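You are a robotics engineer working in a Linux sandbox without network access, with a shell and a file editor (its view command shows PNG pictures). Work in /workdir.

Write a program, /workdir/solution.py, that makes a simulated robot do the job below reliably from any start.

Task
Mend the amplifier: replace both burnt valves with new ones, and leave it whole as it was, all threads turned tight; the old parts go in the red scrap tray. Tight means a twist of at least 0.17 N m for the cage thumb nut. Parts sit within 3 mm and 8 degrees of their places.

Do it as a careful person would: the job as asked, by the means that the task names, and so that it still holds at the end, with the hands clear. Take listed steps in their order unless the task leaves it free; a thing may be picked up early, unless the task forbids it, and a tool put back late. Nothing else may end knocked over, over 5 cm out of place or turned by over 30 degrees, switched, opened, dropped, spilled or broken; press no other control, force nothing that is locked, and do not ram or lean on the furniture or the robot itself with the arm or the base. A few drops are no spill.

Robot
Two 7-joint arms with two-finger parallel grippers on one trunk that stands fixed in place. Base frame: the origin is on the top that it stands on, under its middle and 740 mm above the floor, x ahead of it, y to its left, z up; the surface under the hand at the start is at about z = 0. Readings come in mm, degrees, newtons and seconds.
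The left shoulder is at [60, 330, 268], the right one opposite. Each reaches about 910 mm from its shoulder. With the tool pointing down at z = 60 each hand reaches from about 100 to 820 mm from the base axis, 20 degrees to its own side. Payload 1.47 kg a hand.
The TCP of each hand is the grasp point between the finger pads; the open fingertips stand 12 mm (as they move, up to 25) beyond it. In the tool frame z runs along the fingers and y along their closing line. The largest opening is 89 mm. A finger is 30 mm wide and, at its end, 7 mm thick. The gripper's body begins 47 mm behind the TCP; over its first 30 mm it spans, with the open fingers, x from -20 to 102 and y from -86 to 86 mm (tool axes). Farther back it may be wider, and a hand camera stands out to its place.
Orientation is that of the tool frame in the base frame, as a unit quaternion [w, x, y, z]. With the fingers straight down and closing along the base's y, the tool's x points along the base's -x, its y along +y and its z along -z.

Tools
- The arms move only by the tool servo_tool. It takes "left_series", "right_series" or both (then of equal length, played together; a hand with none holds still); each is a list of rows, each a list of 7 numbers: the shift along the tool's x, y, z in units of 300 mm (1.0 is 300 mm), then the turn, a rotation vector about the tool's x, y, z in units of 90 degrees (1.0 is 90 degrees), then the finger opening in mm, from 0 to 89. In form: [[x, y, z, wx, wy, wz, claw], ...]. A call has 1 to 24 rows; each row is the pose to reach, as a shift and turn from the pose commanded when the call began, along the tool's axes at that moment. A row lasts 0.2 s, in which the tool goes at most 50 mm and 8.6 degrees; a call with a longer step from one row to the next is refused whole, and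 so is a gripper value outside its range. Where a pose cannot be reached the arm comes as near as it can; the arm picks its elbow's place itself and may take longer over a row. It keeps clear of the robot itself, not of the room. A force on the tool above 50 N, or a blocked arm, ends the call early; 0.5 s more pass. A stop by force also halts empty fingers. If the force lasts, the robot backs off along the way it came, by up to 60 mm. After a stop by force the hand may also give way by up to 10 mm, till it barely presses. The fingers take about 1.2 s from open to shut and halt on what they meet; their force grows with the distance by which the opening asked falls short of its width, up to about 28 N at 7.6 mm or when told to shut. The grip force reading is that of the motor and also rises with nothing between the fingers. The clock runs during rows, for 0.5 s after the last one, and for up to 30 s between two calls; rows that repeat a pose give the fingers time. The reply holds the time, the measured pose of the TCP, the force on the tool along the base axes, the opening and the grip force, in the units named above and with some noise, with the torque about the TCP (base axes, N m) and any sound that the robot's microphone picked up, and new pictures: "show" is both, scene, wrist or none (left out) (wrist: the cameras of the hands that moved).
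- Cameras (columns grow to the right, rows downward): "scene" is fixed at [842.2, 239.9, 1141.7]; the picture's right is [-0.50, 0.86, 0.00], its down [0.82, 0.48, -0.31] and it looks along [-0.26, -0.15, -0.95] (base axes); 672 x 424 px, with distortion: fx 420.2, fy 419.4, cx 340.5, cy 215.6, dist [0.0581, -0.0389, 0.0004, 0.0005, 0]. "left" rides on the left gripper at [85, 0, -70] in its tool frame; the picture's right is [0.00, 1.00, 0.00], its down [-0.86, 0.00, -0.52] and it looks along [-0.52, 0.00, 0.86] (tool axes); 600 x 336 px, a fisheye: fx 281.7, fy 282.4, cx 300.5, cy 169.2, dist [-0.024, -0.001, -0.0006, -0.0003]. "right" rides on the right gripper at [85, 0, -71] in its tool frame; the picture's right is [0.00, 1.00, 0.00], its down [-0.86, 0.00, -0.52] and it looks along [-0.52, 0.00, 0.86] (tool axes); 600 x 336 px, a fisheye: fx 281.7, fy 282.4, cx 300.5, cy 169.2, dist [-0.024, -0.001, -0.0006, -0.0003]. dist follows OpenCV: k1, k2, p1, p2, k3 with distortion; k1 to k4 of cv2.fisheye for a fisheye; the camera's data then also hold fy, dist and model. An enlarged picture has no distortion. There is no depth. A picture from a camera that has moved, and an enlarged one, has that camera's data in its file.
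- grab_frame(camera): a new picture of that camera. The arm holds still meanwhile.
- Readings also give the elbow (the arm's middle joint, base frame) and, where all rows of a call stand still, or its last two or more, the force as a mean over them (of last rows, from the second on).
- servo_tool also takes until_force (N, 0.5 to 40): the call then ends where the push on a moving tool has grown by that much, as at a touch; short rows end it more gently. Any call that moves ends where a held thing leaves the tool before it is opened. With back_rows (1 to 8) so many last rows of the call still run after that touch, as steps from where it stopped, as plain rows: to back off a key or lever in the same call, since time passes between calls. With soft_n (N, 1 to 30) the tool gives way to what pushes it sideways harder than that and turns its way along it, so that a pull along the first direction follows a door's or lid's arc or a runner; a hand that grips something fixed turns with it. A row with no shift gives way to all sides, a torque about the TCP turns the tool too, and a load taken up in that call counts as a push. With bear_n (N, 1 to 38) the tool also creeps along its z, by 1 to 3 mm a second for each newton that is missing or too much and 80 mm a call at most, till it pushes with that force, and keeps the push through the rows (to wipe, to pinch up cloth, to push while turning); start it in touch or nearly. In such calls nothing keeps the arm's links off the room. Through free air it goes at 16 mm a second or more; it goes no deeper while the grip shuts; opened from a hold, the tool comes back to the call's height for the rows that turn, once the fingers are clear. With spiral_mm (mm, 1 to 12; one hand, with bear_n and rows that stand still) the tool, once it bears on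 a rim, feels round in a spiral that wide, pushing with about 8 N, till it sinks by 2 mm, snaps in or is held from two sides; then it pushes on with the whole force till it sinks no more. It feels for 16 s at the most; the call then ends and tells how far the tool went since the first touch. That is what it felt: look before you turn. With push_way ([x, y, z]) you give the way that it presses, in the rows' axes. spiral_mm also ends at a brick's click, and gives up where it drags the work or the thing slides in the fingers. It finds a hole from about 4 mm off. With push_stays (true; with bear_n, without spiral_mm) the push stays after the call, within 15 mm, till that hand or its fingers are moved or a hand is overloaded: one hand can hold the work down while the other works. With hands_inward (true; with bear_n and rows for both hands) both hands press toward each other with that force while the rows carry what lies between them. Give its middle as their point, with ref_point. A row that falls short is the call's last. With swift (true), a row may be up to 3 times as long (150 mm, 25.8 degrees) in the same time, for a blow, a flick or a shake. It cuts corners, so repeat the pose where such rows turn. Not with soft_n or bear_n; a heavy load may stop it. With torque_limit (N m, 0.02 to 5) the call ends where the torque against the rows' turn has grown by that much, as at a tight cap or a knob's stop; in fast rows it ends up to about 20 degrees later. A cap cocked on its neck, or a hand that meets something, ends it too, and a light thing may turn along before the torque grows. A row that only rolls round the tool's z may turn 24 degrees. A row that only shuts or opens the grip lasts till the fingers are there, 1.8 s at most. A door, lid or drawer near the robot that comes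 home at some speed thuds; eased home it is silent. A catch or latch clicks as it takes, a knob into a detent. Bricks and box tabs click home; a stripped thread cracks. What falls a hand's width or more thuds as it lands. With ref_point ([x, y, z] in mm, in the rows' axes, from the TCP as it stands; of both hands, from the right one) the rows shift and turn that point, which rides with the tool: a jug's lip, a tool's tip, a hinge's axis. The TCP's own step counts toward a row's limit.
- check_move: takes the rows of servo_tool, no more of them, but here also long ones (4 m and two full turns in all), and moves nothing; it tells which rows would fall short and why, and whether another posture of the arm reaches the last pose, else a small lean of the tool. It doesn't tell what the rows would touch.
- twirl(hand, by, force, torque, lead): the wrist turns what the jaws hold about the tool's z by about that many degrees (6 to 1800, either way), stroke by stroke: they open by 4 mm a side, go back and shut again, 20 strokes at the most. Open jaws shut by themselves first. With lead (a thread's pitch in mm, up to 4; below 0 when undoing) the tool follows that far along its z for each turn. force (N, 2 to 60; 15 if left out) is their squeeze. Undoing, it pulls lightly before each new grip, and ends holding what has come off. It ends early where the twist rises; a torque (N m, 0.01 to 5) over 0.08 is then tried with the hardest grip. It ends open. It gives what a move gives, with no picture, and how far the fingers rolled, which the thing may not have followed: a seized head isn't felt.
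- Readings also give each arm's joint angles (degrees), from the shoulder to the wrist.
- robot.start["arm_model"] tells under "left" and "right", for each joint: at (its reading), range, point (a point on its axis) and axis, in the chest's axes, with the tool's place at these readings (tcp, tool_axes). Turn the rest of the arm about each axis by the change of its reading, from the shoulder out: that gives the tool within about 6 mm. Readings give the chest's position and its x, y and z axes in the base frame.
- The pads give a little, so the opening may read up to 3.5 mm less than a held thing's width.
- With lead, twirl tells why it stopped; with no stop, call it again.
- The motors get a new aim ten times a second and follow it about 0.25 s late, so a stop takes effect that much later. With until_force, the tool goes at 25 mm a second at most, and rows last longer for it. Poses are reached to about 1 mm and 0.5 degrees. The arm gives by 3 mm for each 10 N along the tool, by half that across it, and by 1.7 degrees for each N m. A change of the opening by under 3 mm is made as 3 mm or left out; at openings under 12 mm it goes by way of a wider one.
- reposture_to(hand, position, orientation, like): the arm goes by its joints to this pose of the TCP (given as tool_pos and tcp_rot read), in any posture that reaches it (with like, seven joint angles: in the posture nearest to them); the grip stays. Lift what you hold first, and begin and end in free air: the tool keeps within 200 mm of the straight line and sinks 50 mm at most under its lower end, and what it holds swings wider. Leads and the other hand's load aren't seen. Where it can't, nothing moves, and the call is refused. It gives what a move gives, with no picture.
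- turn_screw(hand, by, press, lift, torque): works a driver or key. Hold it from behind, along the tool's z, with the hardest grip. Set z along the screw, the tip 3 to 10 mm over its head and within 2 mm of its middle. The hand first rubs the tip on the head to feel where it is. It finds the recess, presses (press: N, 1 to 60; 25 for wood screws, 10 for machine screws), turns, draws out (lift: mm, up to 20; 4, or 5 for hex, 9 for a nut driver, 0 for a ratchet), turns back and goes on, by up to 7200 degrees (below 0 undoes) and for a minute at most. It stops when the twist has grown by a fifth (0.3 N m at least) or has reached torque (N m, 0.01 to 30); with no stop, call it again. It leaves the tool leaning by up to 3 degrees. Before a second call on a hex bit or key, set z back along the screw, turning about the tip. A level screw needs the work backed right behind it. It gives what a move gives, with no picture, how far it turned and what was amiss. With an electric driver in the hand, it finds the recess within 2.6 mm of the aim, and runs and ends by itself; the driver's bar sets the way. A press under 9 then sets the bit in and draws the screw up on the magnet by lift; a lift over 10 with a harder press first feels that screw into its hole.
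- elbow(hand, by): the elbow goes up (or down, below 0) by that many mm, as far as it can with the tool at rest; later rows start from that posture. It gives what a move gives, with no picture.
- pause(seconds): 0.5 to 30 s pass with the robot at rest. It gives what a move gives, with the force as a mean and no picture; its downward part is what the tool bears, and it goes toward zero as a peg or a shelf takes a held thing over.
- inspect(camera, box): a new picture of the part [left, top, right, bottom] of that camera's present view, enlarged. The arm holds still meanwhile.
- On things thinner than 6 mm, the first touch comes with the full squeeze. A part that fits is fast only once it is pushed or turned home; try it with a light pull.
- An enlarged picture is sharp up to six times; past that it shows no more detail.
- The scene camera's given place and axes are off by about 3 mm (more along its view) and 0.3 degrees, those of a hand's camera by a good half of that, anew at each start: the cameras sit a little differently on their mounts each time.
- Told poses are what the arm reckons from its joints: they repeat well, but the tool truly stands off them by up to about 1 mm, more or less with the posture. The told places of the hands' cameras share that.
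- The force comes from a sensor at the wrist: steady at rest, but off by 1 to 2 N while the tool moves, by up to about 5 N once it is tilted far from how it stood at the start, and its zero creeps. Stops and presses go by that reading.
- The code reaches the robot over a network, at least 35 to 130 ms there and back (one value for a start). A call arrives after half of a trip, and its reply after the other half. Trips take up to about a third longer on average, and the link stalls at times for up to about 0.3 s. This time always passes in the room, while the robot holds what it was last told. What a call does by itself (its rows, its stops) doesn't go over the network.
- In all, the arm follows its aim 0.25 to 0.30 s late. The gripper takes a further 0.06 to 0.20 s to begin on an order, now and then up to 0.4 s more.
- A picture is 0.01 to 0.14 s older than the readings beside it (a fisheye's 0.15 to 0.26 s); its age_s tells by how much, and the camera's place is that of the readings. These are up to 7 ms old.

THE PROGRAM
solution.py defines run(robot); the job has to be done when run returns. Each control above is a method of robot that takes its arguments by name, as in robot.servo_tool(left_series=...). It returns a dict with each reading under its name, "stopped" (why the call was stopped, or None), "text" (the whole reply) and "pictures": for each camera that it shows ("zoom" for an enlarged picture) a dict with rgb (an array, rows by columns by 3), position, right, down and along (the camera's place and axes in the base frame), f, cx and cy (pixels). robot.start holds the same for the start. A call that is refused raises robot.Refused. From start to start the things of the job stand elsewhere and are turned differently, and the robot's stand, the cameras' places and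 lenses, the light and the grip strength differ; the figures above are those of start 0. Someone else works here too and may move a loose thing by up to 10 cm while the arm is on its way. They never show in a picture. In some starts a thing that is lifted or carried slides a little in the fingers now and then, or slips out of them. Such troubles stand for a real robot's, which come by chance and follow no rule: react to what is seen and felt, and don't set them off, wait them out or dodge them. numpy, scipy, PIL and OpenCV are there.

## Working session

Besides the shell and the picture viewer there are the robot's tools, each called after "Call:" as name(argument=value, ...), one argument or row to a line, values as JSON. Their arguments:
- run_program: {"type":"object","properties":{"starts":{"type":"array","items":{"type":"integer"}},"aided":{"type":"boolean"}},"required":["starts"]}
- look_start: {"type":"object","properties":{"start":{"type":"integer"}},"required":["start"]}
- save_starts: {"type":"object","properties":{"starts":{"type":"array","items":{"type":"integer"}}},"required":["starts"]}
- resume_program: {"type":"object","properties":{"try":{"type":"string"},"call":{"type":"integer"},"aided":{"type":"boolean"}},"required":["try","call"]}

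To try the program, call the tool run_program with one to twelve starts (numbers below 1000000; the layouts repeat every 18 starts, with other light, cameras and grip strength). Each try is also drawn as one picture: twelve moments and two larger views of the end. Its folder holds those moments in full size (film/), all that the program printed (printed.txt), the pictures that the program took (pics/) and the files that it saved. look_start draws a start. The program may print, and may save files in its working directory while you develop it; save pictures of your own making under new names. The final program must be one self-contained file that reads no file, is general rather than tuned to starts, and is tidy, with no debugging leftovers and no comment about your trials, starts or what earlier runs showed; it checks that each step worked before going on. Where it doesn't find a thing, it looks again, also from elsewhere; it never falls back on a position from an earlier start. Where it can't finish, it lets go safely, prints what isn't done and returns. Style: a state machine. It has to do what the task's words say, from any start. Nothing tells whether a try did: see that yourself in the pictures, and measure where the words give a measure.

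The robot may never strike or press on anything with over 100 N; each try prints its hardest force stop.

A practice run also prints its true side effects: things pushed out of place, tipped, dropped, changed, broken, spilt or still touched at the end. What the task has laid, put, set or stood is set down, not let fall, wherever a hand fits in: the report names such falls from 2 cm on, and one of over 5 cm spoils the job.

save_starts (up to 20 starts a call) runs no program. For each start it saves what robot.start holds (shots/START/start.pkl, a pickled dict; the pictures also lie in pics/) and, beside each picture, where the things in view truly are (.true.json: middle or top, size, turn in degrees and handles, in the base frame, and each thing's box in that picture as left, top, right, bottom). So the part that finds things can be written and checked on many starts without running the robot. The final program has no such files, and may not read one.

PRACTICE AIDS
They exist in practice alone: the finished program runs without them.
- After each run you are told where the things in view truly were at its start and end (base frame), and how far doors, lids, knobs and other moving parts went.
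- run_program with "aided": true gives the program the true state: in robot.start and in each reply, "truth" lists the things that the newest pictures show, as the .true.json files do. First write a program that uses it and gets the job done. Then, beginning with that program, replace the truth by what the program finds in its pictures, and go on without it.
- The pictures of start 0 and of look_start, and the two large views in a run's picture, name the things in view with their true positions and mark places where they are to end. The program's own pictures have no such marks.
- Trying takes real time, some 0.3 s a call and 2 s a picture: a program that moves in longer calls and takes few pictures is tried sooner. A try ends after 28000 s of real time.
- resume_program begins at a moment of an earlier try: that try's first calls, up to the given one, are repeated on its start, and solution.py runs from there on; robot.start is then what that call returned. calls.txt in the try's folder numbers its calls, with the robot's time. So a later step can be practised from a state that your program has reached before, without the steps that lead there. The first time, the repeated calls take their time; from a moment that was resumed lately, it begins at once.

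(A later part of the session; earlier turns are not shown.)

```bash
cd /workdir && cat src/f_things.py src/g_room.py
```

```text
# ---------------------------------------------------------------- the things of the job
# The amplifier's frame lies on the table under the middle of the cage, x along it, the arrows toward -y.

DECK, SOCKET_TOP, STUD_TOP, TRANSFORMER_TOP = 50.0, 54.0, 153.0, 110.0
CAGE_HEIGHT, NUT_HEIGHT, BLOCK_HEIGHT, TRAY_FLOOR = 92.5, 12.0, 23.0, 3.0
POST_X, SOCKET_X, HOLE_X = 68.0, 26.0, 37.0
CAGE_TOP = DECK + CAGE_HEIGHT


def cage_pattern(floor):
    top = floor + CAGE_HEIGHT
    return [(spots(both(0, 16, 32, 48), (-17, 0, 17), top) + spots(both(79), both(21), top), "red", 3),
            (spots(both(100, 115), (-15, 0, 15), top) + spots(both(0, 35, 70), both(42), top), "red", -2)]


def on_leaflet(*places):
    return [(across, -96 + 136 * z / 265, z) for across, z in places]


AMPLIFIER_PATTERN = [(spots(both(116, 139, 162), (15, 33), TRANSFORMER_TOP), "dark", 2),
                     (spots(both(0, 20, 40, 60, 70), (-62, -52), DECK), "pale", -1),
                     (spots(both(26), [-36], DECK), "yellow", 0.3),
                     (spots(both(100, 115), (-65, -50, -35), DECK), "pale", 0.5),
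                     (spots(both(139), (-28, 76), TRANSFORMER_TOP) + spots(both(186), (15, 33), TRANSFORMER_TOP)
                      + spots(both(0, 40), (45, 65), DECK), "dark", -1)]
TRAY_PATTERN = [(spots(both(0, 30, 64), both(0, 45, 89), 15), "red", 1),
                (spots(both(88), both(0, 40, 80), 15) + spots(both(0, 28, 56), both(113), 15), "red", -1)]
BLOCK_PATTERN = [(spots(both(0, 18, 50, 69), both(29), BLOCK_HEIGHT) + spots(both(0, 66), [0], BLOCK_HEIGHT), "wood", 1),
                 (spots(both(0, 30, 60), both(45), BLOCK_HEIGHT) + spots(both(85), both(0, 22), BLOCK_HEIGHT),
                  "wood", -1)]
LEAFLET_PATTERN = [(on_leaflet((-42, 80), (43, 72), (85, 72), (181, 72), (-20, 50), (15, 50), (131, 44),
                               (-182, 190), (-90, 180)), "dark", 1),
                   (on_leaflet((-12, 80), (10, 80), (122, 62), (144, 62), (134, 198)), "red", 1),
                   (on_leaflet(*((x, z) for x in (-138, -40, 0, 40, 100, 165) for z in (16, 110)), (63, 72), (-65, 72)),
                    "pale", 1)]


def nut_pattern(floor):
    top = floor + NUT_HEIGHT
    return [(ring(8, 8, top), "yellow", 1), (ring(24, 12, top), "yellow", -1)]


def amplifier_boxes(pose):
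    boxes = [box(pose, both(180), (-75, 75), (0, DECK)), box(pose, both(70), (-89, -75), (12, 38))]
    for side in (-1, 1):
        boxes += [box(pose, (side * 109, side * 169), (9, 39), (DECK, TRANSFORMER_TOP)),
                  box(pose, (side * 113, side * 165), (-14, 62), (DECK, 104)),
                  box(pose, (side * 132, side * 158), (-61, -35), (DECK, 100)),
                  box(pose, (side * POST_X - 5, side * POST_X + 5), both(5), (DECK, STUD_TOP))]
    return boxes


def cage_box(pose):
    """The cage's frame lies in the middle of its lower rim."""
    return box(pose, both(84), both(26), (0, CAGE_HEIGHT))


def tray_boxes(pose):
    return [box(pose, both(75), both(100), (0, TRAY_FLOOR))] + [
        wall for side in (-1, 1) for wall in (box(pose, (side * 71, side * 75), both(100), (0, 30)),
                                              box(pose, both(75), (side * 96, side * 100), (0, 30)))]


def block_boxes(pose):
    return [box(pose, both(75), both(35), (0, BLOCK_HEIGHT))]


def leaflet_boxes(pose):
    board = pose * Pose((0, -96, 0), turn(EX, -27.2))
    return [box(board, both(215), (-8, 60), (0, 305)), box(pose, both(215), (-100, 100), (0, 10))]


def amplifier_outline(caged):
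    rows = [oblong_edge(-180, 180, -75, 75, DECK, 0, 12), oblong_edge(-75, 75, -68, -47, DECK, 1),
            oblong_edge(109, 169, 9, 39, TRANSFORMER_TOP), oblong_edge(-169, -109, 9, 39, TRANSFORMER_TOP)]
    if caged:
        rows.append(oblong_edge(-84, 84, -26, 26, CAGE_TOP))
    else:
        rows += [round_edge(vec(x, 0, SOCKET_TOP), 15, 0, 20) for x in both(SOCKET_X)]
    return lambda eye: np.vstack(rows)


def socket_outline(eye):
    holes = [round_edge(8.73 * level(22.5 + 45 * k), 1.4, 1, 8) for k in range(8)]
    keyed = round_edge(np.zeros(3), 4.3, 1, 32)
    return np.vstack(holes + [keyed[keyed[:, 0] < 3.8]])


def nut_outline(eye):
    """The nut's frame lies in the middle of its lower face."""
    top = np.vstack([round_edge(EZ * NUT_HEIGHT, 11.7, 0, 64), round_edge(EZ * NUT_HEIGHT, 3.3, 0, 24)])
    sides = lathe_edges([(0, 11.8), (NUT_HEIGHT, 11.8)], eye)
    return np.vstack([top, sides[sides[:, 2] < NUT_HEIGHT - 0.1]])


def stud_outline(eye):
    """The stud's frame is that of a nut that sits on it."""
    top = STUD_TOP - CAGE_TOP
    sides = lathe_edges([(0, 3), (top - 1.5, 3), (top, 2)], eye, 0, 0.6)
    return np.vstack([round_edge(EZ * top, 2, 0, 24), sides[(sides[:, 2] > 1) & (sides[:, 2] < top - 0.1)]])


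def cage_outline(eye):
    holes = [round_edge(vec(x, 0, CAGE_HEIGHT), 3.7, 0, 24) for x in both(POST_X)]
    return np.vstack(holes + [oblong_edge(-84, 84, -26, 26, CAGE_HEIGHT, 0, 3)])


def block_outline(eye):
    return np.vstack([oblong_edge(-75, 75, -35, 35, BLOCK_HEIGHT, -1, 4)]
                     + [round_edge(vec(x, 0, BLOCK_HEIGHT), 10.5, 1, 16) for x in both(HOLE_X)])


def tray_outline(eye):
    return oblong_edge(-75, 75, -100, 100, 30, 0, 10)


# A valve's frame lies in its middle, z toward its top, x toward its stripe.
VALVE_TIP, VALVE_BASE, VALVE_TOP = -44.0, -20.0, 44.0
LYING_HEIGHT, STANDING_HEIGHT, SEATED_HEIGHT = 15.3, 54.0, 84.0
VALVE_TINTS = [((-26, -20, -14), "black", 3), ((-38,), "dark", 1), ((2, 10, 18), "dark", 1), ((10, 18, 36), "black", -1),
               ((-56, -62), "dark", -1)]


def valve_outline(eye):
    toward = unit(eye * (1, 1, 0))
    base = lathe_edges([(-30.2, 15.8), (-10.5, 15.8)], eye, 1)
    glass = lathe_edges([(-7, 14.3), (29, 14.3), (39, 12.2), (40.7, 12.1), (44.6, 6)], eye, 0, 2.0)
    rings = np.vstack([round_edge(EZ * z, r, 0, 40) for z, r in ((-10, 15.2), (27, 12.5), (40.7, 12.0))])
    rows = [base[(base[:, 2] < -10.6) | (base[:, 6:9] @ toward > -4)], glass[glass[:, 2] > -6.9],
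            rings[rings[:, 6:9] @ toward > 0.3]]
    if eye[2] > VALVE_TOP + 0.3 * math.hypot(eye[0], eye[1]):
        rows.append(round_edge(EZ * 44.6, 6, 0, 24))
    if eye[2] < 0.5 * math.hypot(eye[0], eye[1]):
        spigot = lathe_edges([(-43.7, 3.4), (-40, 3.9)], eye, 1, 1.0)
        rows.append(spigot[spigot[:, 2] < -40.5])
    return np.vstack(rows)


def resting_valve(slope, floor):
    """A valve on a floor, its base over the origin, its axis along x and raised by the slope, its own x upward."""
    R = axes_from(turn(EY, -slope) @ EX, EZ)
    rise = math.sin(math.radians(slope))
    height = max(16 * math.cos(math.radians(slope)) + 10 * max(rise, 0), 24 * rise + 4)
    return Pose(EZ * (floor + height) - R[:, 2] * VALVE_BASE, R)


def base_pattern(floor):
    """The black base of a valve that rests on that floor."""
    return [(ring(4, 4, floor + 18) + ring(10, 8, floor + 18), "black", 2), (ring(30, 12, floor + 18), "black", -1)]


def valve_likeness(views, pose, screens):
    """How well the tints along a fitted valve's axis suit it, from -1 to 1."""
    total = 0.0
    for zs, tint, weight in VALVE_TINTS:
        matches = []
        for view in views:
            uv, seen = view.sees(pose(np.outer(zs, EZ)), screens)
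            matches += list(2 * tint_of(sample(view.colours(1.5, pose.p), uv[seen]), tint) - 1)
        total += weight * np.mean(matches or [0])
    return total / sum(abs(weight) for _, _, weight in VALVE_TINTS)


def looks_burnt(views, pose):
    """Whether a valve's glass is brown."""
    axis = pose(np.outer((0, 6, 12, 18, 24), EZ))
    r, g, b = np.vstack([sample(view.colours(1.5, pose.p), view.project(axis)) for view in views]).T + 0.03
    return np.median((r - b) / g) > 0.27


def fit_loose_valve(views, near, screens):
    """The best (merit, pose) for a valve that lies or leans with its base about over that point of a floor."""
    poses = [flat_pose(near[0], near[1], yaw) * resting_valve(slope, near[2])
             for slope, step in ((-2, 8), (20, 10), (38, 12), (54, 15)) for yaw in range(0, 360, step)]
    shifts = np.array(spots(np.arange(-15, 16, 2.5), np.arange(-15, 16, 2.5), 0))
    merits = scan_outline(views, valve_outline, poses, shifts, 1.5, screens)
    guesses, results = [], []
    for k in np.argsort(-merits.max(1)):
        if len(guesses) < 6 and all(angle_between(poses[k].R[:, 2], other.R[:, 2]) > 22 for other in guesses):
            guesses.append(poses[k].moved(shifts[merits[k].argmax()]))
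    for guess in guesses:
        fit = fit_outline(views, valve_outline, guess, [3, 3, 3, 7, 7, 0], screens)
        results.append((fit.support + 0.4 * valve_likeness(views, fit.pose, screens), fit.pose))
    return max(results, key=lambda result: result[0])


def stripe_turned(views, pose, screens=()):
    """The valve's pose with its x toward the stripe, and how clearly the stripe shows."""
    angles = np.arange(0, 360, 2)
    radial = np.array([level(angle) for angle in angles])
    heights = np.r_[np.arange(-28, -11, 2), np.arange(-6, 25, 3)]
    points = pose(radial[:, None] * np.where(heights < -10, 16.2, 15.0)[:, None] + np.outer(heights, EZ))
    found, looked = np.zeros(len(angles)), np.full(len(angles), 4.0)
    for view in views:
        uv, seen = view.sees(points, screens)
        facing = ramp(radial @ unit(pose.inverse()(view.pose.p) * (1, 1, 0)), 0.25, 0.5)[:, None] * seen
        found += (tint_of(sample(view.colours(0.3, pose.p), uv), "yellow") * facing).sum(1)
        looked += facing.sum(1)
    share = found / looked
    inner, outer = (ndimage.uniform_filter1d(share, width, mode="wrap") for width in (7, 21))
    peak = int(np.argmax(inner - outer))
    near = np.arange(peak - 7, peak + 8)
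    weights = np.maximum(share[near % len(angles)] - 0.3 * inner[peak], 1e-6)
    return pose * flat_pose(0, 0, 2 * np.average(near, weights=weights)), 1.5 * (inner - outer)[peak]


# ---------------------------------------------------------------- the table's state, and room to move in

FLOOR_STEP = 6.0
EXTENTS = {"nut": (both(12.5), both(12.5), (0, NUT_HEIGHT)),
           "cage": (both(84), both(26), (0, CAGE_HEIGHT)),
           "valve": (both(14), both(14), (VALVE_TIP, VALVE_TOP))}
# For each kind of part: its outline, and the height and radius of a ball that holds what shows of it.
LOOKS = {"nut": (nut_outline, NUT_HEIGHT, 26), "cage": (cage_outline, CAGE_HEIGHT, 95), "valve": (valve_outline, 0, 48)}
PATTERNS = {"nut": (nut_pattern, [0]), "cage": (cage_pattern, np.arange(0, 180, 4)), "valve": (base_pattern, [0])}
ON_SEAT = ("fitted", "started", "mended")


class Part:
    """A nut, the cage or a valve.

    Its state is fitted (on its seat, to come off), held, loose, stray (a nut on top of something), standing (a valve
    on end), missing, lost, scrapped, started (a nut on its thread) or mended (on its seat for good). rise is how far
    it stands above its seat, pose where it was last known to be, hold its pose in the frame of the tool that has it."""

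    def __init__(self, kind, name, state, seat=None):
        self.kind, self.name, self.state, self.seat = kind, name, state, seat
        self.pose = self.hold = self.width = None
        self.rise, self.misses = 0.0, 0

    def box(self, pose):
        return box(pose, *EXTENTS[self.kind])

    def points(self, pose):
        _, low, high = self.box(pose)
        return pose(low + (high - low) * BOX_LATTICE)


class Room:
    """Where everything stands."""

    def __init__(self):
        self.amplifier = self.tray = self.block = self.leaflet = None
        self.floor = self.floor_cells = None
        self.reserved = []
        self.posts = [flat_pose(x, 0, 0, CAGE_TOP) for x in both(POST_X)]
        self.nuts = [Part("nut", "thumb nut", "fitted", seat) for seat in self.posts]
        self.cage = Part("cage", "cage", "fitted", flat_pose(0, 0, 0, DECK))
        self.sockets = [flat_pose(x, 0, -90, SEATED_HEIGHT) for x in both(SOCKET_X)]
        self.burnt = [Part("valve", "burnt valve", "fitted", seat) for seat in self.sockets]
        self.new = [Part("valve", "new valve", "missing") for _ in self.sockets]
        self.parts = self.nuts + [self.cage] + self.burnt + self.new

    def where(self, part):
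        """The pose of a part that is in no hand, or None."""
        if part.state in ON_SEAT:
            return self.amplifier and (self.amplifier * part.seat).moved(EZ * part.rise)
        return None if part.state in ("held", "missing", "lost") else part.pose

    def free_seats(self, part):
        """The empty seats that would take the part."""
        seats = {"nut": self.posts, "cage": [self.cage.seat], "valve": self.sockets}[part.kind]
        return [seat for seat in seats if not any(other.seat is seat and other.state in ON_SEAT for other in self.parts)]

    def in_tray(self, point):
        return bool(np.all(np.abs(self.tray.inverse()(point)[:2]) < (66, 91)))

    def part_boxes(self, without=None):
        return [part.box(self.where(part)) for part in self.parts if part is not without and self.where(part)]

    def boxes(self, without=None):
        things = ((self.amplifier, amplifier_boxes), (self.tray, tray_boxes), (self.block, block_boxes),
                  (self.leaflet, leaflet_boxes))
        return [item for pose, shape in things if pose for item in shape(pose)] + self.part_boxes(without)

    def boxes_above(self, height, without=None):
        return [item for item in self.boxes(without) if max(item[0](np.array(item[1:]))[:, 2]) > height]

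    def clearance(self, poses, points, without=None):
        """For each tool pose, how near its points come to a thing or the table."""
        world = np.array([pose(points) for pose in poses])
        low, high = world.min((0, 1)), world.max((0, 1))
        middle = ((low + high) / 2)[None]
        near = [item for item in self.boxes(without) if distance_to([item], middle)[0] < norm(high - low) / 2 + 40]
        return np.minimum(distance_to(near, world), world[..., 2]).min(1)

    def furnish(self, views):
        """Finds the amplifier, the tray, the valve block and the leaflet. Tells whether all were found."""
        plan, caged = Plan(views, (520, 0), (320, 600), 6.0), self.cage.state in ON_SEAT
        self.leaflet = Plan(views, (300, 0), (220, 450), 6.0).locate(LEAFLET_PATTERN, np.arange(40, 140, 3))[0][1]
        things = (("amplifier", AMPLIFIER_PATTERN + (cage_pattern(DECK) if caged else []), 360, amplifier_outline(caged)),
                  ("tray", TRAY_PATTERN, 180, tray_outline), ("block", BLOCK_PATTERN, 180, block_outline))
        for name, pattern, yaws, outline in things:
            for merit, guess in plan.locate(pattern, np.arange(0, yaws, 4), 2, 100):
                fits = [(fit_outline([view], outline, guess, [9, 9, 0, 0, 0, 5], fine=1.0), view) for view in views[-4:]]
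                fits = [(fit.support * fit.seen + (0.3 if view.tool else 0), fit.pose) for fit, view in fits
                        if fit.support * fit.seen > 0.4]
                if fits and merit > 0.2:
                    setattr(self, name, max(fits, key=lambda fit: fit[0])[1])
                    break
            else:
                return False
        return True

    def map_floor(self, views):
        """Notes where bare table shows between the things that stand on it."""
        plan = Plan(views, (500, 0), (400, 650), FLOOR_STEP, self.boxes())
        match, seen = plan.tints(0.0, "table")
        bare = ndimage.binary_closing((match * seen).sum(0) > 0.4 * seen.sum(0), iterations=1)
        cells = plan.cells(0.0)
        corners = [pose(low + (high - low) * BOX_LATTICE) for pose, low, high in self.boxes()]
        corners = np.vstack(corners + [[(60, 330, 0), (60, -330, 0)]])[:, :2]
        between = spatial.Delaunay(corners).find_simplex(cells[..., :2]) >= 0
        self.floor, self.floor_cells = bare & ndimage.binary_dilation(between, iterations=5), cells

    def vacate(self, part, pose):
        """Notes that a part has left that place."""
        self.floor |= distance_to([part.box(pose)], self.floor_cells + EZ * 10) < 25

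    def floor_room(self, points):
        """How far bare table reaches round each point."""
        bare = self.floor.copy()
        for lift in (3, 25):
            bare &= distance_to(self.boxes() + self.reserved, self.floor_cells + EZ * lift) > FLOOR_STEP / 2
        room = ndimage.distance_transform_edt(np.pad(bare, 1))[1:-1, 1:-1] * FLOOR_STEP
        cells = (points - self.floor_cells[0, 0])[..., :2] / FLOOR_STEP
        return ndimage.map_coordinates(room, np.moveaxis(cells, -1, 0), order=1)

    def floor_under(self, point):
        """The height of the level surface on which a thing with its middle there rests."""
        floors = [floor for floor in (TRAY_FLOOR, BLOCK_HEIGHT, DECK, TRANSFORMER_TOP, CAGE_TOP)
                  if floor < point[2] - 5 and self.bears(vec(point[0], point[1], floor))]
        return max(floors, default=0.0)

    def bears(self, point):
        """Whether that point lies on an open, level surface."""
        things = self.boxes(self.cage) if self.cage.state not in ON_SEAT else self.boxes()
        below, above = distance_to(things, np.array([point - EZ, point + 1.2 * EZ]))
        return above > 0 and (point[2] == 0 or below < 0)

    def likely_places(self, kind, views, centre, half):
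        """Where the views may show a loose part of that kind, the likeliest first: poses on the floors under them."""
        pattern, yaws = PATTERNS[kind]
        places = []
        for floor in (0.0,) if kind == "cage" else (0.0, TRAY_FLOOR, BLOCK_HEIGHT, DECK, TRANSFORMER_TOP, CAGE_TOP):
            plan = Plan(views, centre, half, 3.0 if kind == "nut" else 4.0, self.boxes_above(max(floor + 5, 35)))
            for merit, pose in plan.locate(pattern(floor), yaws, 20, 30):
                if merit > 0.1 and self.bears(pose.p + EZ * floor):
                    places.append((merit - max(0, norm(pose.p - plan.centre) - 120) / 600, pose.moved(EZ * floor)))
        return [pose for _, pose in sorted(places, key=lambda place: -place[0])]


def valve_grips(valve):
    """Ways to take a valve that lies or leans: (cost, use, tool pose, the valve's width there).

    The use is passing for a firm grip that leaves the top free for the other hand, else firm or pinch."""
    upright = Pose(valve.p, axes_from(valve.R[:, 2], EZ))
    slope = 90 - angle_between(valve.R[:, 2], EZ)
    pitches = (0,) if slope < 10 else (slope, slope - 15, slope + 15, slope - 30)
    grips = []
    for along, tilt, depth, pitch, side in itertools.product((-22, -18, -14, -6, 4, 12, 20), range(-32, 33, 8),
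                                                             (12, 9, 6, 3, 0), pitches, (1, -1)):
        width = 32 if along < 0 else 29
        axes = turn(EZ, tilt) @ turn(EY, -pitch) @ axes_from(-EX, -side * EZ)
        tool = upright * Pose(EZ * along, axes).advanced(depth - fingertip(width))
        use = "pinch" if depth < 6 else "passing" if side > 0 and pitch == 0 and along <= -14 else "firm"
        cost = abs(tilt) / 12 + (12 - depth) / 3 + abs(along + 18) / 8 + abs(pitch - slope) / 15
        grips.append((cost, use, tool, width))
    return grips
```

```bash
cd /workdir && cat src/h_hand.py
```

```text
# ---------------------------------------------------------------- a hand that knows the room

NUT_GRIP, CAGE_GRIP, VALVE_GRIP = 27.5, 85.0, 32.0
NUT_WIDTH, CAGE_WIDTH, GLASS_WIDTH = 24.8, 52.0, 28.8
STRIPE_SIDES = (55, -55, 70, -70, 90, -90, 120, -120)
LOW_FLIGHT, ROLL = 110.0, 21.0


def from_above(pose, height, side):
    """The tool on a part's axis at that height, its camera turned by side from the part's x."""
    return pose * Pose(EZ * height, pointing_down(side))


def rolled_for(hold):
    """The turn about a held valve's axis that brings the hand to the side of its x."""
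    return flat_pose(0, 0, -heading(hold.R.T @ vec(0.3, 0, -1)))


class Hand(Arm):
    """An arm that finds its way round the things, looks at them, takes them and lets them go."""

    def __init__(self, link, side, room):
        super().__init__(link, side)
        self.room, self.other = room, None
        self.home = Pose((420, 380 if side == "left" else -380, 360), pointing_down(0))

    # ---- finding ways

    def outward(self, point):
        return heading(point - self.chain.shoulder)

    def span(self, point):
        return norm((point - self.chain.shoulder)[:2])

    def easiest(self, point, sides):
        """The camera's headings, those first that leave the wrist most room."""
        return sorted(sides, key=lambda side: abs(wrap(side - self.outward(point))))

    def skin(self, claw):
        if self.load:
            return np.vstack([gripper_points(self.load.width), self.load.points(self.load.hold)])
        return gripper_points(claw)

    def load_boxes(self):
        return [self.load.box(self.pose * self.load.hold)] if self.load else []

    def reaches(self, *poses):
        """Whether the tool gets from its home through these poses with the wrist off its stop."""
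        start, joints = self.aim, self.joints
        for pose in (self.home, *poses):
            course = self.course(pose, start, joints)
            if course is None:
                return False
            start, joints = pose, course[1]
        return abs(joints[6]) < self.chain.high[6] - 8

    def is_clear(self, poses, skin):
        """Whether a way keeps off the things, the other arm and whatever else lies on the table."""
        poses = [a.toward(b, share) for a, b in zip(poses, poses[1:]) for share in (0, 0.33, 0.67)] + poses[-1:]
        world = np.array([pose(skin) for pose in poses])
        other = self.other.shape() + self.other.load_boxes()
        gaps = np.minimum(self.room.clearance(poses, skin), distance_to(other, world).min(1))
        heights = world[..., 2].min(1)
        gap, height = 22.0, LOW_FLIGHT
        for end in (0, -1):
            away = np.linalg.norm((world - world[end])[..., :2], axis=-1).max(1)
            gap = np.minimum(gap, gaps[end] - 2 + 0.2 * away)
            height = np.minimum(height, heights[end] - 10 + np.maximum(0, away - 60))
        return bool(np.all((gaps >= gap) & (heights >= height)))

    def way_to(self, goal, skin):
        """The poses on a clear way to the goal, straight or over the things; or None."""
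        for height in (0, 150, 200, 250, 300, 370):
            raised = [pose.moved(EZ * (height - pose.p[2])) for pose in (self.aim, goal) if pose.p[2] < height - 10]
            if height and not raised:
                continue
            poses, joints = [self.aim], self.joints
            for station in raised + [goal]:
                course = self.course(station, poses[-1], joints)
                if course is None:
                    break
                poses, joints = poses + course[0] + course[0][-1:], course[1]
            else:
                if self.is_clear(poses, skin):
                    return poses
        return None

    # ---- moving

    def try_flight(self, goal, claw=None):
        """Goes to the goal through free air, slowly where it sinks low. Tells whether there was a way."""
        claw = self.claw if claw is None or self.load else claw
        if max(self.aim.gap(goal)) < 0.5 and claw == self.claw:
            return True
        skin = self.skin(max(claw, self.claw))
        poses = self.way_to(goal, skin)
        if poses is None:
            return False
        rows = []
        for a, b in zip(poses, poses[1:] + poses[-1:]):
            sinks = b.p[2] < a.p[2] - 5 and b(skin)[:, 2].min() < LOW_FLIGHT - 10
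            rows += self.line(a, b, claw, 16 if sinks else 50, 25)
        stopped = self.play(rows, swift=True)
        self.check_load()
        if stopped:
            raise Setback(f"the {self.side} hand was stopped on its way: {stopped}")
        if max(self.pose.gap(goal)) > 3:
            self.aim = self.pose
            self.move(goal, rest=1)
        return max(self.pose.gap(goal)) < 4

    def fly(self, goal, claw=None):
        if not (self.try_flight(goal, claw) or self.try_flight(self.home, claw) and self.try_flight(goal, claw)):
            raise Setback(f"the {self.side} hand finds no way to {goal.p.round()}")

    def go_home(self):
        self.fly(self.home, 89)

    def move(self, *poses, **options):
        """A straight move that is to meet nothing."""
        stopped = self.go(*poses, **options)
        self.check_load()
        if stopped:
            raise Setback(f"the {self.side} hand was stopped: {stopped}")

    def feel(self, goal, force):
        """A slow straight move. Tells whether it met something."""
        stopped = self.go(goal, step=5, until_force=force)
        self.check_load()
        return bool(stopped)

    def press(self, force, spiral):
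        """Pushes along the tool's axis and feels round for a way in. Tells whether something snapped."""
        self.play([(self.aim, self.claw)] * 2, bear_n=force, spiral_mm=spiral)
        self.check_load()
        return "snap" in self.link.latest["text"]

    def line_up(self, goal):
        """Goes to the goal exactly."""
        self.move(goal, step=25)
        self.settle(goal, 0.35, 2)

    def wind_up(self, direction):
        """Rolls the wrist to the end from which it can turn furthest that way, and returns how far that is."""
        back, forth = self.roll_room()
        self.play(self.rolls(self.aim, (back + 6) if direction > 0 else (forth - 6), self.claw))
        return direction * (forth - back - 12)

    def withdraw(self):
        """Draws back from whatever the fingers are close to."""
        self.grip(self.claw if self.load else max(self.claw, min(89, self.opening + 8)), rest=1)
        near = self.room.amplifier and self.room.clearance([self.aim], self.skin(self.claw))[0] < 25
        if near or norm(self.aim.p - self.other.aim.p) < 200:
            self.go(self.aim.advanced(-60), step=10)
        self.check_load()

    # ---- looking

    def try_look(self, point, radius, distance, side=None, slant=18.0):
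        """A close-up of the point from about that side, with the tool leaning outward if it is far; or None."""
        outward = self.outward(point)
        side = outward if side is None else side
        for further, swing, lean in itertools.product((0, 70), (0, 35, -35, 70, -70), (0, 15, 30)):
            axes = turn(level(outward - 90), lean) @ pointing_down(side + swing)
            goal = self.camera.vantage(point, axes, distance + further, slant)
            if self.room.clearance([goal], self.skin(89))[0] > 12 and self.try_flight(goal, 89):
                view = self.camera.close_up(point, radius)
                view.screens += self.load_boxes() + self.other.load_boxes()
                return view
        return None

    def look(self, point, radius, distance, side=None, slant=18.0):
        view = self.try_look(point, radius, distance, side, slant)
        if view is None:
            raise Setback(f"the {self.side} camera gets no view of {point.round()}")
        return view

    def look_round(self, point, radius, distance, swings=(70, -70)):
        """Close-ups from those of several sides that the hand gets to."""
        views = [self.try_look(point, radius, distance, self.outward(point) + swing, 16) for swing in swings]
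        return [view for view in views if view]

    def calibrate(self, outline, pose, height, radius, distance):
        """Finds how far the camera sits off its told place, and returns the views that this took."""
        point = pose(EZ * height)
        views = [self.look(point, radius, distance, self.outward(point) + swing, slant)
                 for swing, slant in ((-90, 32), (90, 32), (90, 6))]
        error = mount_error(views, outline, pose, [7, 7, 0, 0, 0, 3], height)
        if error is None:
            raise Setback(f"the {self.side} camera's views do not agree")
        self.camera.error = error
        return [view.placed(view.pose.moved(view.tool.R @ error)) for view in views]

    def sight(self, part, pose, slack):
        """The part's pose as the camera sees it from here, or None if it is not about there."""
        outline, middle, radius = LOOKS[part.kind]
        view = self.camera.close_up(pose(EZ * middle), radius + 4)
        screens = self.room.boxes(part) if part.kind == "valve" else ()
        fit = fit_outline([view], outline, pose, slack, screens)
        return fit.pose if fit.support > 0.45 else None

    def see_loose(self, part, near, swings=(70, -70)):
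        """The pose of a part that lies about at that place of a floor, from close views; or None."""
        room = self.room
        outline, middle, radius = LOOKS[part.kind]
        views = self.look_round(near(EZ * max(middle, 18)), radius + 47, 230, swings)
        if not views:
            return None
        if part.kind != "valve":
            fit = fit_outline(views, outline, near, [8, 8, 0, 0, 0, 6 if part is room.cage else 0])
            return fit.pose if fit.support > 0.55 else None
        floor, screens = near.p[2], room.boxes(part)
        base = Plan(views, near.p, 40, 2.0, room.part_boxes(part)).locate(base_pattern(floor), [0])[0][1].p + EZ * floor
        places = [base] + ([near.p] if norm(base - near.p) > 10 else [])
        merit, pose = max((fit_loose_valve(views, place, screens) for place in places), key=lambda result: result[0])
        known = distance_to(room.part_boxes(part), pose.p[None])[0] < 5
        if merit < 0.55 or known or looks_burnt(views, pose) != (part in room.burnt):
            return None
        if abs(pose.R[2, 2]) > 0.15:
            return pose
        return flat_pose(*pose(EZ * VALVE_BASE)[:2], heading(pose.R[:, 2])) * resting_valve(-2, floor)

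    def see_seated(self, part, seat):
        """The pose of a part that sits on that seat or a little above it, from close views; or None."""
        outline, middle, radius = LOOKS[part.kind]
        views, tilt = self.look_round(seat(EZ * (middle + 5)), radius + 15, 200), 4 * (part.kind == "valve")
        if not views:
            return None
        screens = self.room.boxes_above(seat.p[2] + 15, part) if part.kind == "valve" else ()
        fit = fit_outline(views, outline, seat.moved(EZ * 5), [2, 2, 7, tilt, tilt, 0], screens)
        return fit.pose if fit.support > 0.45 else None

    def circle(self, pose, screens, slack):
        """Looks at a valve from over its top at three rolls; returns its pose, x toward its stripe, or None."""
        back, forth = self.roll_room()
        way, views = math.copysign(120, back + forth), []
        for roll in ((back + forth) / 2 - way, way, way):
            rows = self.rolls(self.aim, roll, self.claw)
            self.play(rows + rows[-1:] * 2)
            views.append(self.camera.close_up(pose.p, 52))
        fit = fit_outline(views, valve_outline, pose, slack, screens)
        pose, clarity = stripe_turned(views, fit.pose, screens)
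        return pose if fit.support > 0.4 and clarity > 0.12 else None

    def see_load(self):
        """Measures how the load sits between the fingers, which keep it in their middle plane."""
        part = self.load
        outline, middle, radius = LOOKS[part.kind]
        pivot = part.hold(EZ * middle) * (1, 0, 1)
        axes = axes_from(part.hold.R[:, 2] * (1, 0, 1), part.hold.R[:, 0] * (1, part.kind != "cage", 1))
        held = Pose(pivot, axes).advanced(-middle)
        view = self.camera.close_up(self.pose(pivot), radius)
        view.screens = self.finger_boxes()
        for shift, tilt in ((2, 3), (6, 12), (12, 25)):
            fit = fit_outline([view], outline, view.tool * held, [shift, 0.3, shift, 0, tilt, 0],
                              frame=view.tool * Pose(pivot, np.eye(3)))
            if fit.support > 0.45:
                part.hold = view.tool.inverse() * fit.pose
                return
        self.check_load()
        raise Setback(f"the {part.name} is not seen as it should sit in the {self.side} hand")

    # ---- choosing grips and places

    def plugging_grip(self, valve, pose):
        """A grip from above on a valve with which the hand can plug it in: (tool, socket), or (None, None)."""
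        room, skin = self.room, gripper_points(GLASS_WIDTH + 12)
        sockets = sorted(room.free_seats(valve), key=lambda socket: -self.span((room.amplifier * socket).p))
        for lean, side, socket in itertools.product((0, 14), STRIPE_SIDES, sockets):
            grip = Pose(EZ * VALVE_GRIP, pointing_down(side, lean))
            seated = room.amplifier * socket * grip
            if (room.clearance([seated, pose * grip], skin, valve).min() > 3
                    and self.reaches(seated.moved(EZ * 125), seated) and self.reaches(pose * grip)):
                return pose * grip, socket
        return None, None

    def lying_grip(self, valve, pose, uses):
        """The best grip of one of these uses on a valve that lies or leans: (tool, width), or None."""
        grips = [grip for grip in valve_grips(pose) if grip[1] in uses]
        if not grips or self.span(pose.p) > 780:
            return None
        gaps = np.min([self.room.clearance([grip[2].advanced(-back) for grip in grips], gripper_points(38), valve)
                       for back in (0, 12, 50)], 0)
        ranks = sorted((grip[0] - min(gap, 4) / 2, k) for k, (grip, gap) in enumerate(zip(grips, gaps))
                       if gap >= 1.5 + min(valve.misses, 2))
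        for _, k in ranks[:60]:
            if self.reaches(grips[k][2].advanced(-60), grips[k][2]):
                return grips[k][2:]
        return None

    def rolling_stroke(self, valve, uses):
        """How shut fingertips on its glass roll a valve to where it can be taken so: (tool, way), or None."""
        pose, room, skin = valve.pose, self.room, gripper_points(12)
        if abs(pose.R[2, 2]) > 0.15 or self.span(pose.p) > 780:
            return None
        for sign, lean in itertools.product((1, -1), (0, 10)):
            way = sign * unit(np.cross(EZ, pose.R[:, 2]))
            rolled = pose.moved(way * ROLL)
            if (distance_to(room.boxes(valve), rolled(np.outer((-30, -10, 10, 35), EZ))).min() < 13
                    or not self.lying_grip(valve, rolled, uses)):
                continue
            side = self.easiest(pose.p, (heading(way), heading(-way)))[0]
            touch = pose(EZ * 11) + EZ * GLASS_WIDTH / 2 - way * ROLL / 2
            tool = Pose(touch, pointing_down(side, lean)).advanced(-fingertip(12))
            ends = [tool, tool.moved(way * 2 * ROLL)]
            if room.clearance(ends, skin, valve).min() > 3 and self.reaches(tool.moved(EZ * 40), *ends):
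                return tool, way
        return None

    def parking(self, part, hold):
        """A pose on bare table for a nut or the cage, which the hand reaches with that hold."""
        room, options = self.room, []
        (length, _), (width, _), _ = EXTENTS[part.kind]
        cells = room.floor_cells[::2, ::2].reshape(-1, 3)
        cells = cells[room.floor_room(cells) > width + 10]
        costs = [norm(cell - room.amplifier.p) / 100 + max(0, 280 - norm(cell - room.block.p)) / 30
                 + max(0, self.span(cell) - 600) / 30 for cell in cells]
        for yaw in range(0, 360, 15):
            spine = np.outer(np.linspace(-1, 1, 7) * (length - 0.6 * width), level(yaw))
            spares = room.floor_room(cells[:, None] + spine).min(1) - width
            side = yaw + hold.inverse().yaw
            options += [(cost - min(spare, 40) / 8 + abs(wrap(side - self.outward(cell))) / 120, *cell[:2], yaw)
                        for cell, cost, spare in zip(cells, costs, spares) if spare > 10]
        skin = gripper_points(2 * width + 24)
        for _, x, y, yaw in sorted(options):
            tool = flat_pose(x, y, yaw) * hold.inverse()
            if (room.clearance([tool.moved(EZ * 15), tool.moved(EZ * 60)], skin).min() > 14
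                    and self.reaches(tool.moved(EZ * 90), tool)):
                return flat_pose(x, y, yaw)
        raise Setback(f"there is no room on the table for the {part.name}")

    # ---- taking and letting go

    def check_load(self):
        part = self.load
        if part and self.opening < part.width - 6:
            part.state, part.pose, self.load = "missing", self.pose * part.hold, None
            raise Setback(f"the {part.name} has slipped out of the {self.side} hand")

    def close_on(self, part, tool, width):
        """Comes in along the tool's axis and shuts on the part."""
        depth, gape = (tool.p - self.aim.p) @ tool.R[:, 2], self.claw
        self.line_up(tool.advanced(-depth))
        before = self.aim
        if self.feel(before.advanced(depth), 5):
            short = (tool.p - self.pose.p) @ tool.R[:, 2]
            if short > 2.5:
                self.go(before)
                raise Setback(f"the {self.side} fingers met something {short:.0f} mm short of the {part.name}")
        self.settle(tool, 0.7, 1)
        found = self.grip(max(12, width - 14))
        if abs(found - width) > 3.5:
            self.grip(gape)
            self.go(before)
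            raise Setback(f"the {self.side} fingers shut to {found:.0f} mm on the {part.name}")

    def carry(self, part, pose):
        """Notes that the part between the fingers, which has that pose, now goes with the hand."""
        if part.state == "loose":
            self.room.vacate(part, pose)
        part.state, part.rise, part.width, part.hold = "held", 0.0, self.opening, self.pose.inverse() * pose
        self.load = part

    def take(self, part, pose, tool, width):
        self.close_on(part, tool, width)
        self.carry(part, pose)

    def draw_out(self, distance, step):
        """Lifts the load slowly out of its seat, and leaves it there if it does not come."""
        start = self.aim
        stopped = self.go(start.moved(EZ * distance), step=step)
        self.check_load()
        if stopped or self.force[2] < -7:
            name = self.load.name
            self.feel(start, 8)
            self.let_go("missing", 60, 12)
            raise Setback(f"the {name} does not come out")

    def let_go(self, state, back, gape=14):
        """Opens and draws back along the tool's axis."""
        part, self.load = self.load, None
        part.state, part.pose = state, self.pose * part.hold
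        self.grip(part.width + gape)
        self.move(self.aim.advanced(-back), step=20)

    def set_down(self, tool, state):
        """Lowers the load until it rests, with the tool about there, and lets go."""
        self.fly(tool.moved(EZ * 30))
        self.move(tool.moved(EZ * 16), step=8)
        touched = self.feel(tool.moved(-EZ * 12), 2.5)
        if not touched or self.pose.p[2] > tool.p[2] + 12:
            self.move(tool.moved(EZ * 30))
            raise Setback(f"the {self.load.name} does not come to rest where it should")
        self.let_go(state, 45)

    def lay_down(self, options, floor, state):
        """Lays the held valve on a floor, at the best of the (cost, x, y, heading of its top) that the hand reaches."""
        valve, room = self.load, self.room
        rolled, skin = rolled_for(valve.hold), gripper_points(valve.width + 14)
        slopes = (28, 36, 45) if abs(valve.hold.R[2, 2]) > 0.8 else (-2, 15, 28)
        options = sorted((cost + slope / 10, x, y, yaw, slope) for cost, x, y, yaw in options for slope in slopes)
        for _, x, y, yaw, slope in options[:3000]:
            tool = flat_pose(x, y, yaw) * resting_valve(slope, floor) * rolled * valve.hold.inverse()
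            if (room.clearance([tool.moved(EZ * 3), tool.advanced(-45), tool.moved(EZ * 30)], skin).min() > 4
                    and self.reaches(tool.moved(EZ * 100), tool)):
                self.set_down(tool, state)
                valve.pose = flat_pose(x, y, yaw) * resting_valve(-2, floor)
                return
        raise Setback(f"there is no place to lay the {valve.name}")

    def lower_onto(self, seat, early):
        """Lowers the load along the seat's axis; tells how far above the seat it touches."""
        tool = seat * self.load.hold.inverse()
        self.line_up(tool.moved(EZ * (early + 5)))
        self.feel(self.aim.moved(-EZ * (early + 9)), 3)
        return self.height_over(seat)

    def height_over(self, seat):
        return (self.pose * self.load.hold).p[2] - seat.p[2]
```

```bash
cd /workdir && sed -n 1,330p src/i_job.py
```

```text
# ---------------------------------------------------------------- the job

PITCH, SNUG, TIGHT, TIGHT_ENOUGH = 1.0, 0.13, 0.24, 0.2
NUT_SHUT, NUT_GAPE = NUT_WIDTH - 14, NUT_WIDTH + 8
FIRM = ("passing", "firm")
HANDOVER = Pose((500, -130, 270), axes_from(turn(EZ, 80) @ turn(EY, -40) @ EX, EZ) @ turn(EZ, 15))
LAST_RESORTS = {"give_up": "lower_loads", "lower_loads": "finish", "finish": "report"}


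class Job:
    """The state machine: each state does one step, checks it and names the next state.

    A state that fails raises a Setback, which leads through recover and survey back to choose."""

    def __init__(self, robot):
        self.link, self.room = Link(robot), Room()
        hands = {side: Hand(self.link, side, self.room) for side in HANDS}
        self.left, self.right = self.hands = tuple(hands.values())
        self.left.other, self.right.other = self.right, self.left
        for side, hand in hands.items():
            hand.camera = Camera(self.link, side, hands)
        self.scene = Camera(self.link, "scene", hands)
        self.first_views = [self.scene.lens, self.left.camera.lens, self.right.camera.lens]
        self.hand = self.part = self.socket = self.purpose = self.grip = self.stroke = None
        self.measured = False
        self.visits, self.setbacks = collections.Counter(), collections.Counter()

    def step(self, state):
        self.visits[state] += 1
        try:
            return getattr(self, state)()
        except (Setback, self.link.robot.Refused, np.linalg.LinAlgError) as setback:
            print(f"{state}: {setback}")
            self.setbacks[state] += 1
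            hopeless = self.setbacks[state] >= 6 or sum(self.setbacks.values()) >= 20
            return LAST_RESORTS.get(state, "give_up" if hopeless else "recover")

    def nearest(self, point):
        return sorted(self.hands, key=lambda hand: hand.span(point))

    # ---- deciding

    def choose(self):
        room, cage = self.room, [self.room.cage]
        if self.visits["choose"] > 150:
            return "give_up"
        for self.hand in self.hands:
            if self.hand.load:
                self.part = self.hand.load
                return "use_load"
        steps = [(room.nuts + cage + room.burnt, "missing", "search_seats"),
                 (room.nuts, "stray", "fetch_part"), (room.nuts, "fitted", "undo_nut"), (cage, "fitted", "lift_cage"),
                 (room.burnt, "loose", "fetch_lying"), (room.burnt, "fitted", "pull_valve"),
                 (room.new, "missing", "search_seats"), (room.new, "standing", "fetch_standing"),
                 (room.new, "loose", "fetch_lying"), (cage, "loose", "fetch_part"),
                 (room.nuts, "started", "tighten_nut"), (room.nuts, "loose", "fetch_part")]
        for parts, state, step in steps:
            for self.part in parts:
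                if self.part.state == state:
                    return step if self.measured or state == "missing" else "measure"
        return "finish"

    def use_load(self):
        room, part = self.room, self.part
        if part in room.burnt:
            return "scrap" if self.hand is self.left else "set_aside"
        if part in room.new:
            return self.purpose if self.measured else "set_aside"
        underneath = room.new + ([room.cage] if part in room.nuts else [])
        if self.measured and all(other.state == "mended" for other in underneath):
            return "fit_cage" if part is room.cage else "fit_nut"
        return "park"

    # ---- looking over the table

    def survey(self):
        room, known = self.room, self.room.amplifier
        views, self.first_views = self.first_views, []
        for side in (90, 0, -90):
            self.left.go_home()
            views.append(self.right.look(vec(580, -240, 0), 900, 480, -side))
            self.right.go_home()
            views += [self.left.look(point, 900, 480, side) for point in (vec(560, 100, 0), vec(600, 420, 0))]
            views.append(self.scene.whole())
            if room.furnish(views):
                break
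        else:
            room.amplifier = known
            raise Setback("the amplifier, the tray and the valve block are not all in sight")
        if known and np.all(np.less(known.gap(room.amplifier), (9, 3))):
            room.amplifier = known
        else:
            self.measured = False
        room.map_floor(views)
        return "choose"

    def measure(self):
        """Fixes the amplifier's pose by its two posts."""
        hand, room, places = self.left, self.room, []
        self.right.go_home()
        for seat in room.posts:
            nut = next((nut for nut in room.nuts if nut.seat is seat and nut.state in ON_SEAT), None)
            outline, height = (nut_outline, NUT_HEIGHT) if nut else (stud_outline, STUD_TOP - CAGE_TOP)
            pose = room.where(nut) if nut else room.amplifier * seat
            if hand.camera.error.any():
                views = [hand.look(pose(EZ * height), 26, 155, hand.aim.yaw if places else None, 32)]
            else:
                views = hand.calibrate(outline, pose, height, 28, 155)
            fit = fit_outline(views, outline, pose, [6, 6, 0, 0, 0, 0])
            if fit.support < 0.45:
                raise Setback("a post of the amplifier is not where it was")
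            places.append(fit.pose.p)
        if abs(norm((places[0] - places[1])[:2]) - 2 * POST_X) > 1.5:
            raise Setback("the amplifier's posts do not match")
        room.amplifier = flat_pose(*np.mean(places, 0)[:2], heading(places[0] - places[1]))
        self.measured = True
        return "choose"

    def check_seat(self):
        """Looks whether the part that was just fitted sits right down."""
        hand, part = self.hand, self.part
        seat = self.room.where(part)
        pose = hand.sight(part, seat, [0.7, 0.7, 5, 0, 0, 0])
        if pose is None or abs(pose.p[2] - seat.p[2]) > 3:
            pose = hand.see_seated(part, seat)
        if pose is None:
            part.state, part.pose = "missing", seat
        elif pose.p[2] - seat.p[2] > 3:
            self.reopen(part.seat, pose)
        else:
            return "choose"
        raise Setback(f"the {part.name} does not sit in its place")

    def reopen(self, seat, pose):
        """Notes that the part is on that seat with that pose, and has to come off it."""
        part = self.part
        part.state = "standing" if part in self.room.new else "fitted"
        part.seat, part.pose, part.rise = seat, pose, max(0.0, pose.p[2] - seat.p[2])

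    # ---- searching for a missing part

    def pick_out(self, parts, places):
        """Looks closely at the likely places in turn, for parts of one sort. Tells whether all were found."""
        room, parts, looks = self.room, list(parts), 0
        swings = ((70, -70), (110, -20), (20, -110))[self.part.misses % 3]
        for near in places:
            if not parts or looks >= 6:
                break
            if distance_to(room.part_boxes(), near(EZ * 10)[None])[0] < 8:
                continue
            part, looks = parts[0], looks + 1
            hand = self.nearest(near.p)[0] if part.kind == "valve" else self.left
            hand.other.go_home()
            pose = hand.see_loose(part, near, swings)
            if pose:
                scrapped, stray = part in room.burnt and room.in_tray(pose.p), part.kind == "nut" and near.p[2] > 0
                part.state, part.pose = "scrapped" if scrapped else "stray" if stray else "loose", pose
                parts.pop(0)
        return not parts

    def search_seats(self):
        room, part = self.room, self.part
        for seat in room.free_seats(part) if part.pose else ():
            place = room.amplifier * seat
            if norm((place.p - part.pose.p)[:2]) < 35:
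                hand = self.nearest(place.p)[0] if part in room.new else self.left
                hand.other.go_home()
                pose = hand.see_seated(part, place)
                if pose:
                    self.reopen(seat, pose)
                    return "choose"
        by_block = part in room.new and (part.pose is None or norm(part.pose.p - room.block.p) < 170)
        return "search_block" if by_block else "search_near"

    def search_near(self):
        part = self.part
        centre = part.pose.p * (1, 1, 0)
        hand = self.nearest(centre)[0]
        hand.other.go_home()
        views = hand.look_round(centre, 260, 400, (80, -80))
        if views and self.pick_out([part], self.room.likely_places(part.kind, views, centre, 220)):
            return "choose"
        return "search_block" if part in self.room.new else "search_table"

    def search_block(self):
        """Looks for the new valves in the block's holes, then round about it."""
        hand, room = self.right, self.room
        self.left.go_home()
        wide = hand.look(room.block.p, 300, 400, 100)
        fit = fit_outline([wide], block_outline, room.block, [8, 8, 0, 0, 0, 5], fine=1.0)
        if fit.support < 0.4:
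            raise Setback("the valve block is not where it was")
        if hand.camera.error.any():
            views = [hand.look(fit.pose(EZ * 30), 130, 240, hand.outward(fit.pose.p) + swing, 22) for swing in (90, -90)]
        else:
            views = hand.calibrate(block_outline, fit.pose, BLOCK_HEIGHT, 130, 240)
        room.block = fit_outline(views, block_outline, fit.pose, [4, 4, 0, 0, 0, 2]).pose
        for valve in room.new:
            if valve.state == "standing" and valve.pose.p[2] < SEATED_HEIGHT - 10:
                valve.state = "missing"
        wanted = [valve for valve in room.new if valve.state == "missing"]
        for x in both(HOLE_X):
            hole = room.block * flat_pose(x, 0, 0, STANDING_HEIGHT)
            fit = fit_outline(views, valve_outline, hole, [2, 2, 0, 3, 3, 0], block_boxes(room.block))
            if wanted and fit.support > 0.45:
                valve = wanted.pop(0)
                valve.state, valve.pose = "standing", fit.pose
        if not wanted or self.pick_out(wanted, room.likely_places("valve", [wide] + views, room.block.p, 260)):
            return "choose"
        self.part = next(valve for valve in wanted if valve.state == "missing")
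        return "search_table"

    def search_table(self):
        room, part = self.room, self.part
        centres = [vec(x, y, 0) for x in (340, 620) for y in (-380, -120, 140, 400)]
        for centre in sorted(centres, key=lambda centre: norm(centre - (part.pose or room.block).p)):
            hand = self.nearest(centre)[0]
            hand.other.go_home()
            views = hand.look_round(centre, 260, 400, (80, -80))
            if views and self.pick_out([part], room.likely_places(part.kind, views, centre, 180)[:3]):
                return "choose"
        if part in room.burnt and part.misses:
            part.state = "lost"
        raise Setback(f"the {part.name} is not found")

    def find_again(self):
        """Looks where a valve that was just moved has come to rest."""
        valve = self.part
        valve.state, base = "missing", valve.pose(EZ * VALVE_BASE)
        self.pick_out([valve], [flat_pose(base[0], base[1], 0, self.room.floor_under(base))])
        return "choose"

    # ---- nuts and cage

    def grasp_nut(self, direction):
        """Shuts on a nut that is on its post, with the wrist ready for a stroke that way."""
        hand, nut = self.left, self.part
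        pose = self.room.where(nut)
        self.right.go_home()
        hand.fly(from_above(pose, NUT_GRIP + 45, hand.outward(pose.p) - pose.yaw), 36)
        pose = hand.sight(nut, pose, [4, 4, 0, 0, 0, 0])
        if pose is None:
            raise Setback("the thumb nut is not where it was")
        self.hand, self.stroke = hand, hand.wind_up(direction)
        hand.close_on(nut, from_above(pose, NUT_GRIP, hand.aim.yaw - pose.yaw), NUT_WIDTH)

    def undo_nut(self):
        """Turns the nut stroke by stroke, until a light pull lifts it."""
        hand, nut = self.left, self.part
        self.grasp_nut(-1)
        lead = PITCH * self.stroke / 360
        for _ in range(12):
            rows = [(hand.aim, NUT_SHUT)] + hand.rolls(hand.aim, self.stroke, NUT_SHUT, lead)
            end, pull = rows[-1][0], bool(nut.rise > 4.2)
            nut.rise -= lead
            stopped = hand.play(rows + [(end.advanced(-3), NUT_SHUT)] * 3 * pull, swift=True)
            if stopped or abs(hand.opening - NUT_WIDTH) > 3:
                nut.state, nut.pose = "missing", self.room.where(nut)
                raise Setback("the fingers have lost the thumb nut")
            if pull and hand.force[2] > -2.5:
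                hand.carry(nut, hand.pose * from_above(flat_pose(0, 0, 0), NUT_GRIP, 0).inverse())
                hand.draw_out(20, 5)
                return "choose"
            hand.play([(end, NUT_SHUT)] * pull + [(end, NUT_GAPE)] + hand.rolls(end, -self.stroke, NUT_GAPE))
        nut.state, nut.pose = "missing", self.room.amplifier * nut.seat
        raise Setback("the thumb nut does not come off")

    def lift_cage(self):
        hand, cage = self.left, self.part
        pose = self.room.where(cage)
        side = hand.easiest(pose.p, (pose.yaw, pose.yaw + 180))[0] - pose.yaw
        self.right.go_home()
        hand.fly(from_above(pose, CAGE_GRIP + 60, side), 75)
        pose = hand.sight(cage, pose, [4, 4, 0, 0, 0, 3])
        if pose is None:
            raise Setback("the cage is not where it was")
        hand.take(cage, pose, from_above(pose, CAGE_GRIP, side), CAGE_WIDTH)
        hand.draw_out(18, 5)
        hand.move(hand.aim.advanced(-100), step=20)
        return "choose"

    def park(self):
        """Sets a nut or the cage on bare table; a nut leaves the cage its place."""
        hand, room, part = self.left, self.room, self.part
        hand.fly(hand.aim)
        hand.see_load()
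        if part is not room.cage and room.cage.state == "fitted":
            hold = from_above(flat_pose(0, 0, 0), CAGE_GRIP, 0).inverse()
            room.reserved = [cage_box(hand.parking(room.cage, hold))]
        try:
            place = hand.parking(part, part.hold)
        finally:
            room.reserved = []
        hand.set_down(place * part.hold.inverse(), "loose")
        part.pose = flat_pose(*part.pose.p[:2], part.pose.yaw)
        return "choose"

    def fetch_part(self):
        hand, room, part = self.left, self.room, self.part
        pose, is_cage = part.pose, part is room.cage
        height, width = (CAGE_GRIP, CAGE_WIDTH) if is_cage else (NUT_GRIP, NUT_WIDTH)
        sides = hand.easiest(pose.p, pose.yaw + np.arange(0, 360, 180 if is_cage else 15))
        for gape, side in itertools.product((width + 20, width + 9), np.array(sides) - pose.yaw):
            tool = from_above(pose, height, side)
            onward = [from_above(room.amplifier * part.seat, height + 115, side)] if is_cage else []
            if (room.clearance([tool.moved(EZ * 7), tool.moved(EZ * 50)], gripper_points(gape), part).min() > 4
                    and hand.reaches(tool) and hand.reaches(*onward)):
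                break
        else:
            if part.state == "stray":
                part.state = "loose"
                return "choose"
            raise Setback(f"the {part.name} lies where the hand cannot take it")
        self.right.go_home()
        hand.fly(tool.advanced(-50), gape)
        pose = hand.sight(part, pose, [4, 4, 0, 0, 0, 3 * is_cage])
        if pose is None:
            part.state = "missing"
            return "choose"
        hand.take(part, pose, from_above(pose, height, side), width)
        hand.move(hand.aim.advanced(-40), step=15)
        return "choose"

    def fit_cage(self):
        hand, room, cage = self.left, self.room, self.part
        seat = room.amplifier * cage.seat
        self.right.go_home()
        hand.fly((seat * cage.hold.inverse()).moved(EZ * 122))
        hand.see_load()
        tool = seat * cage.hold.inverse()
```

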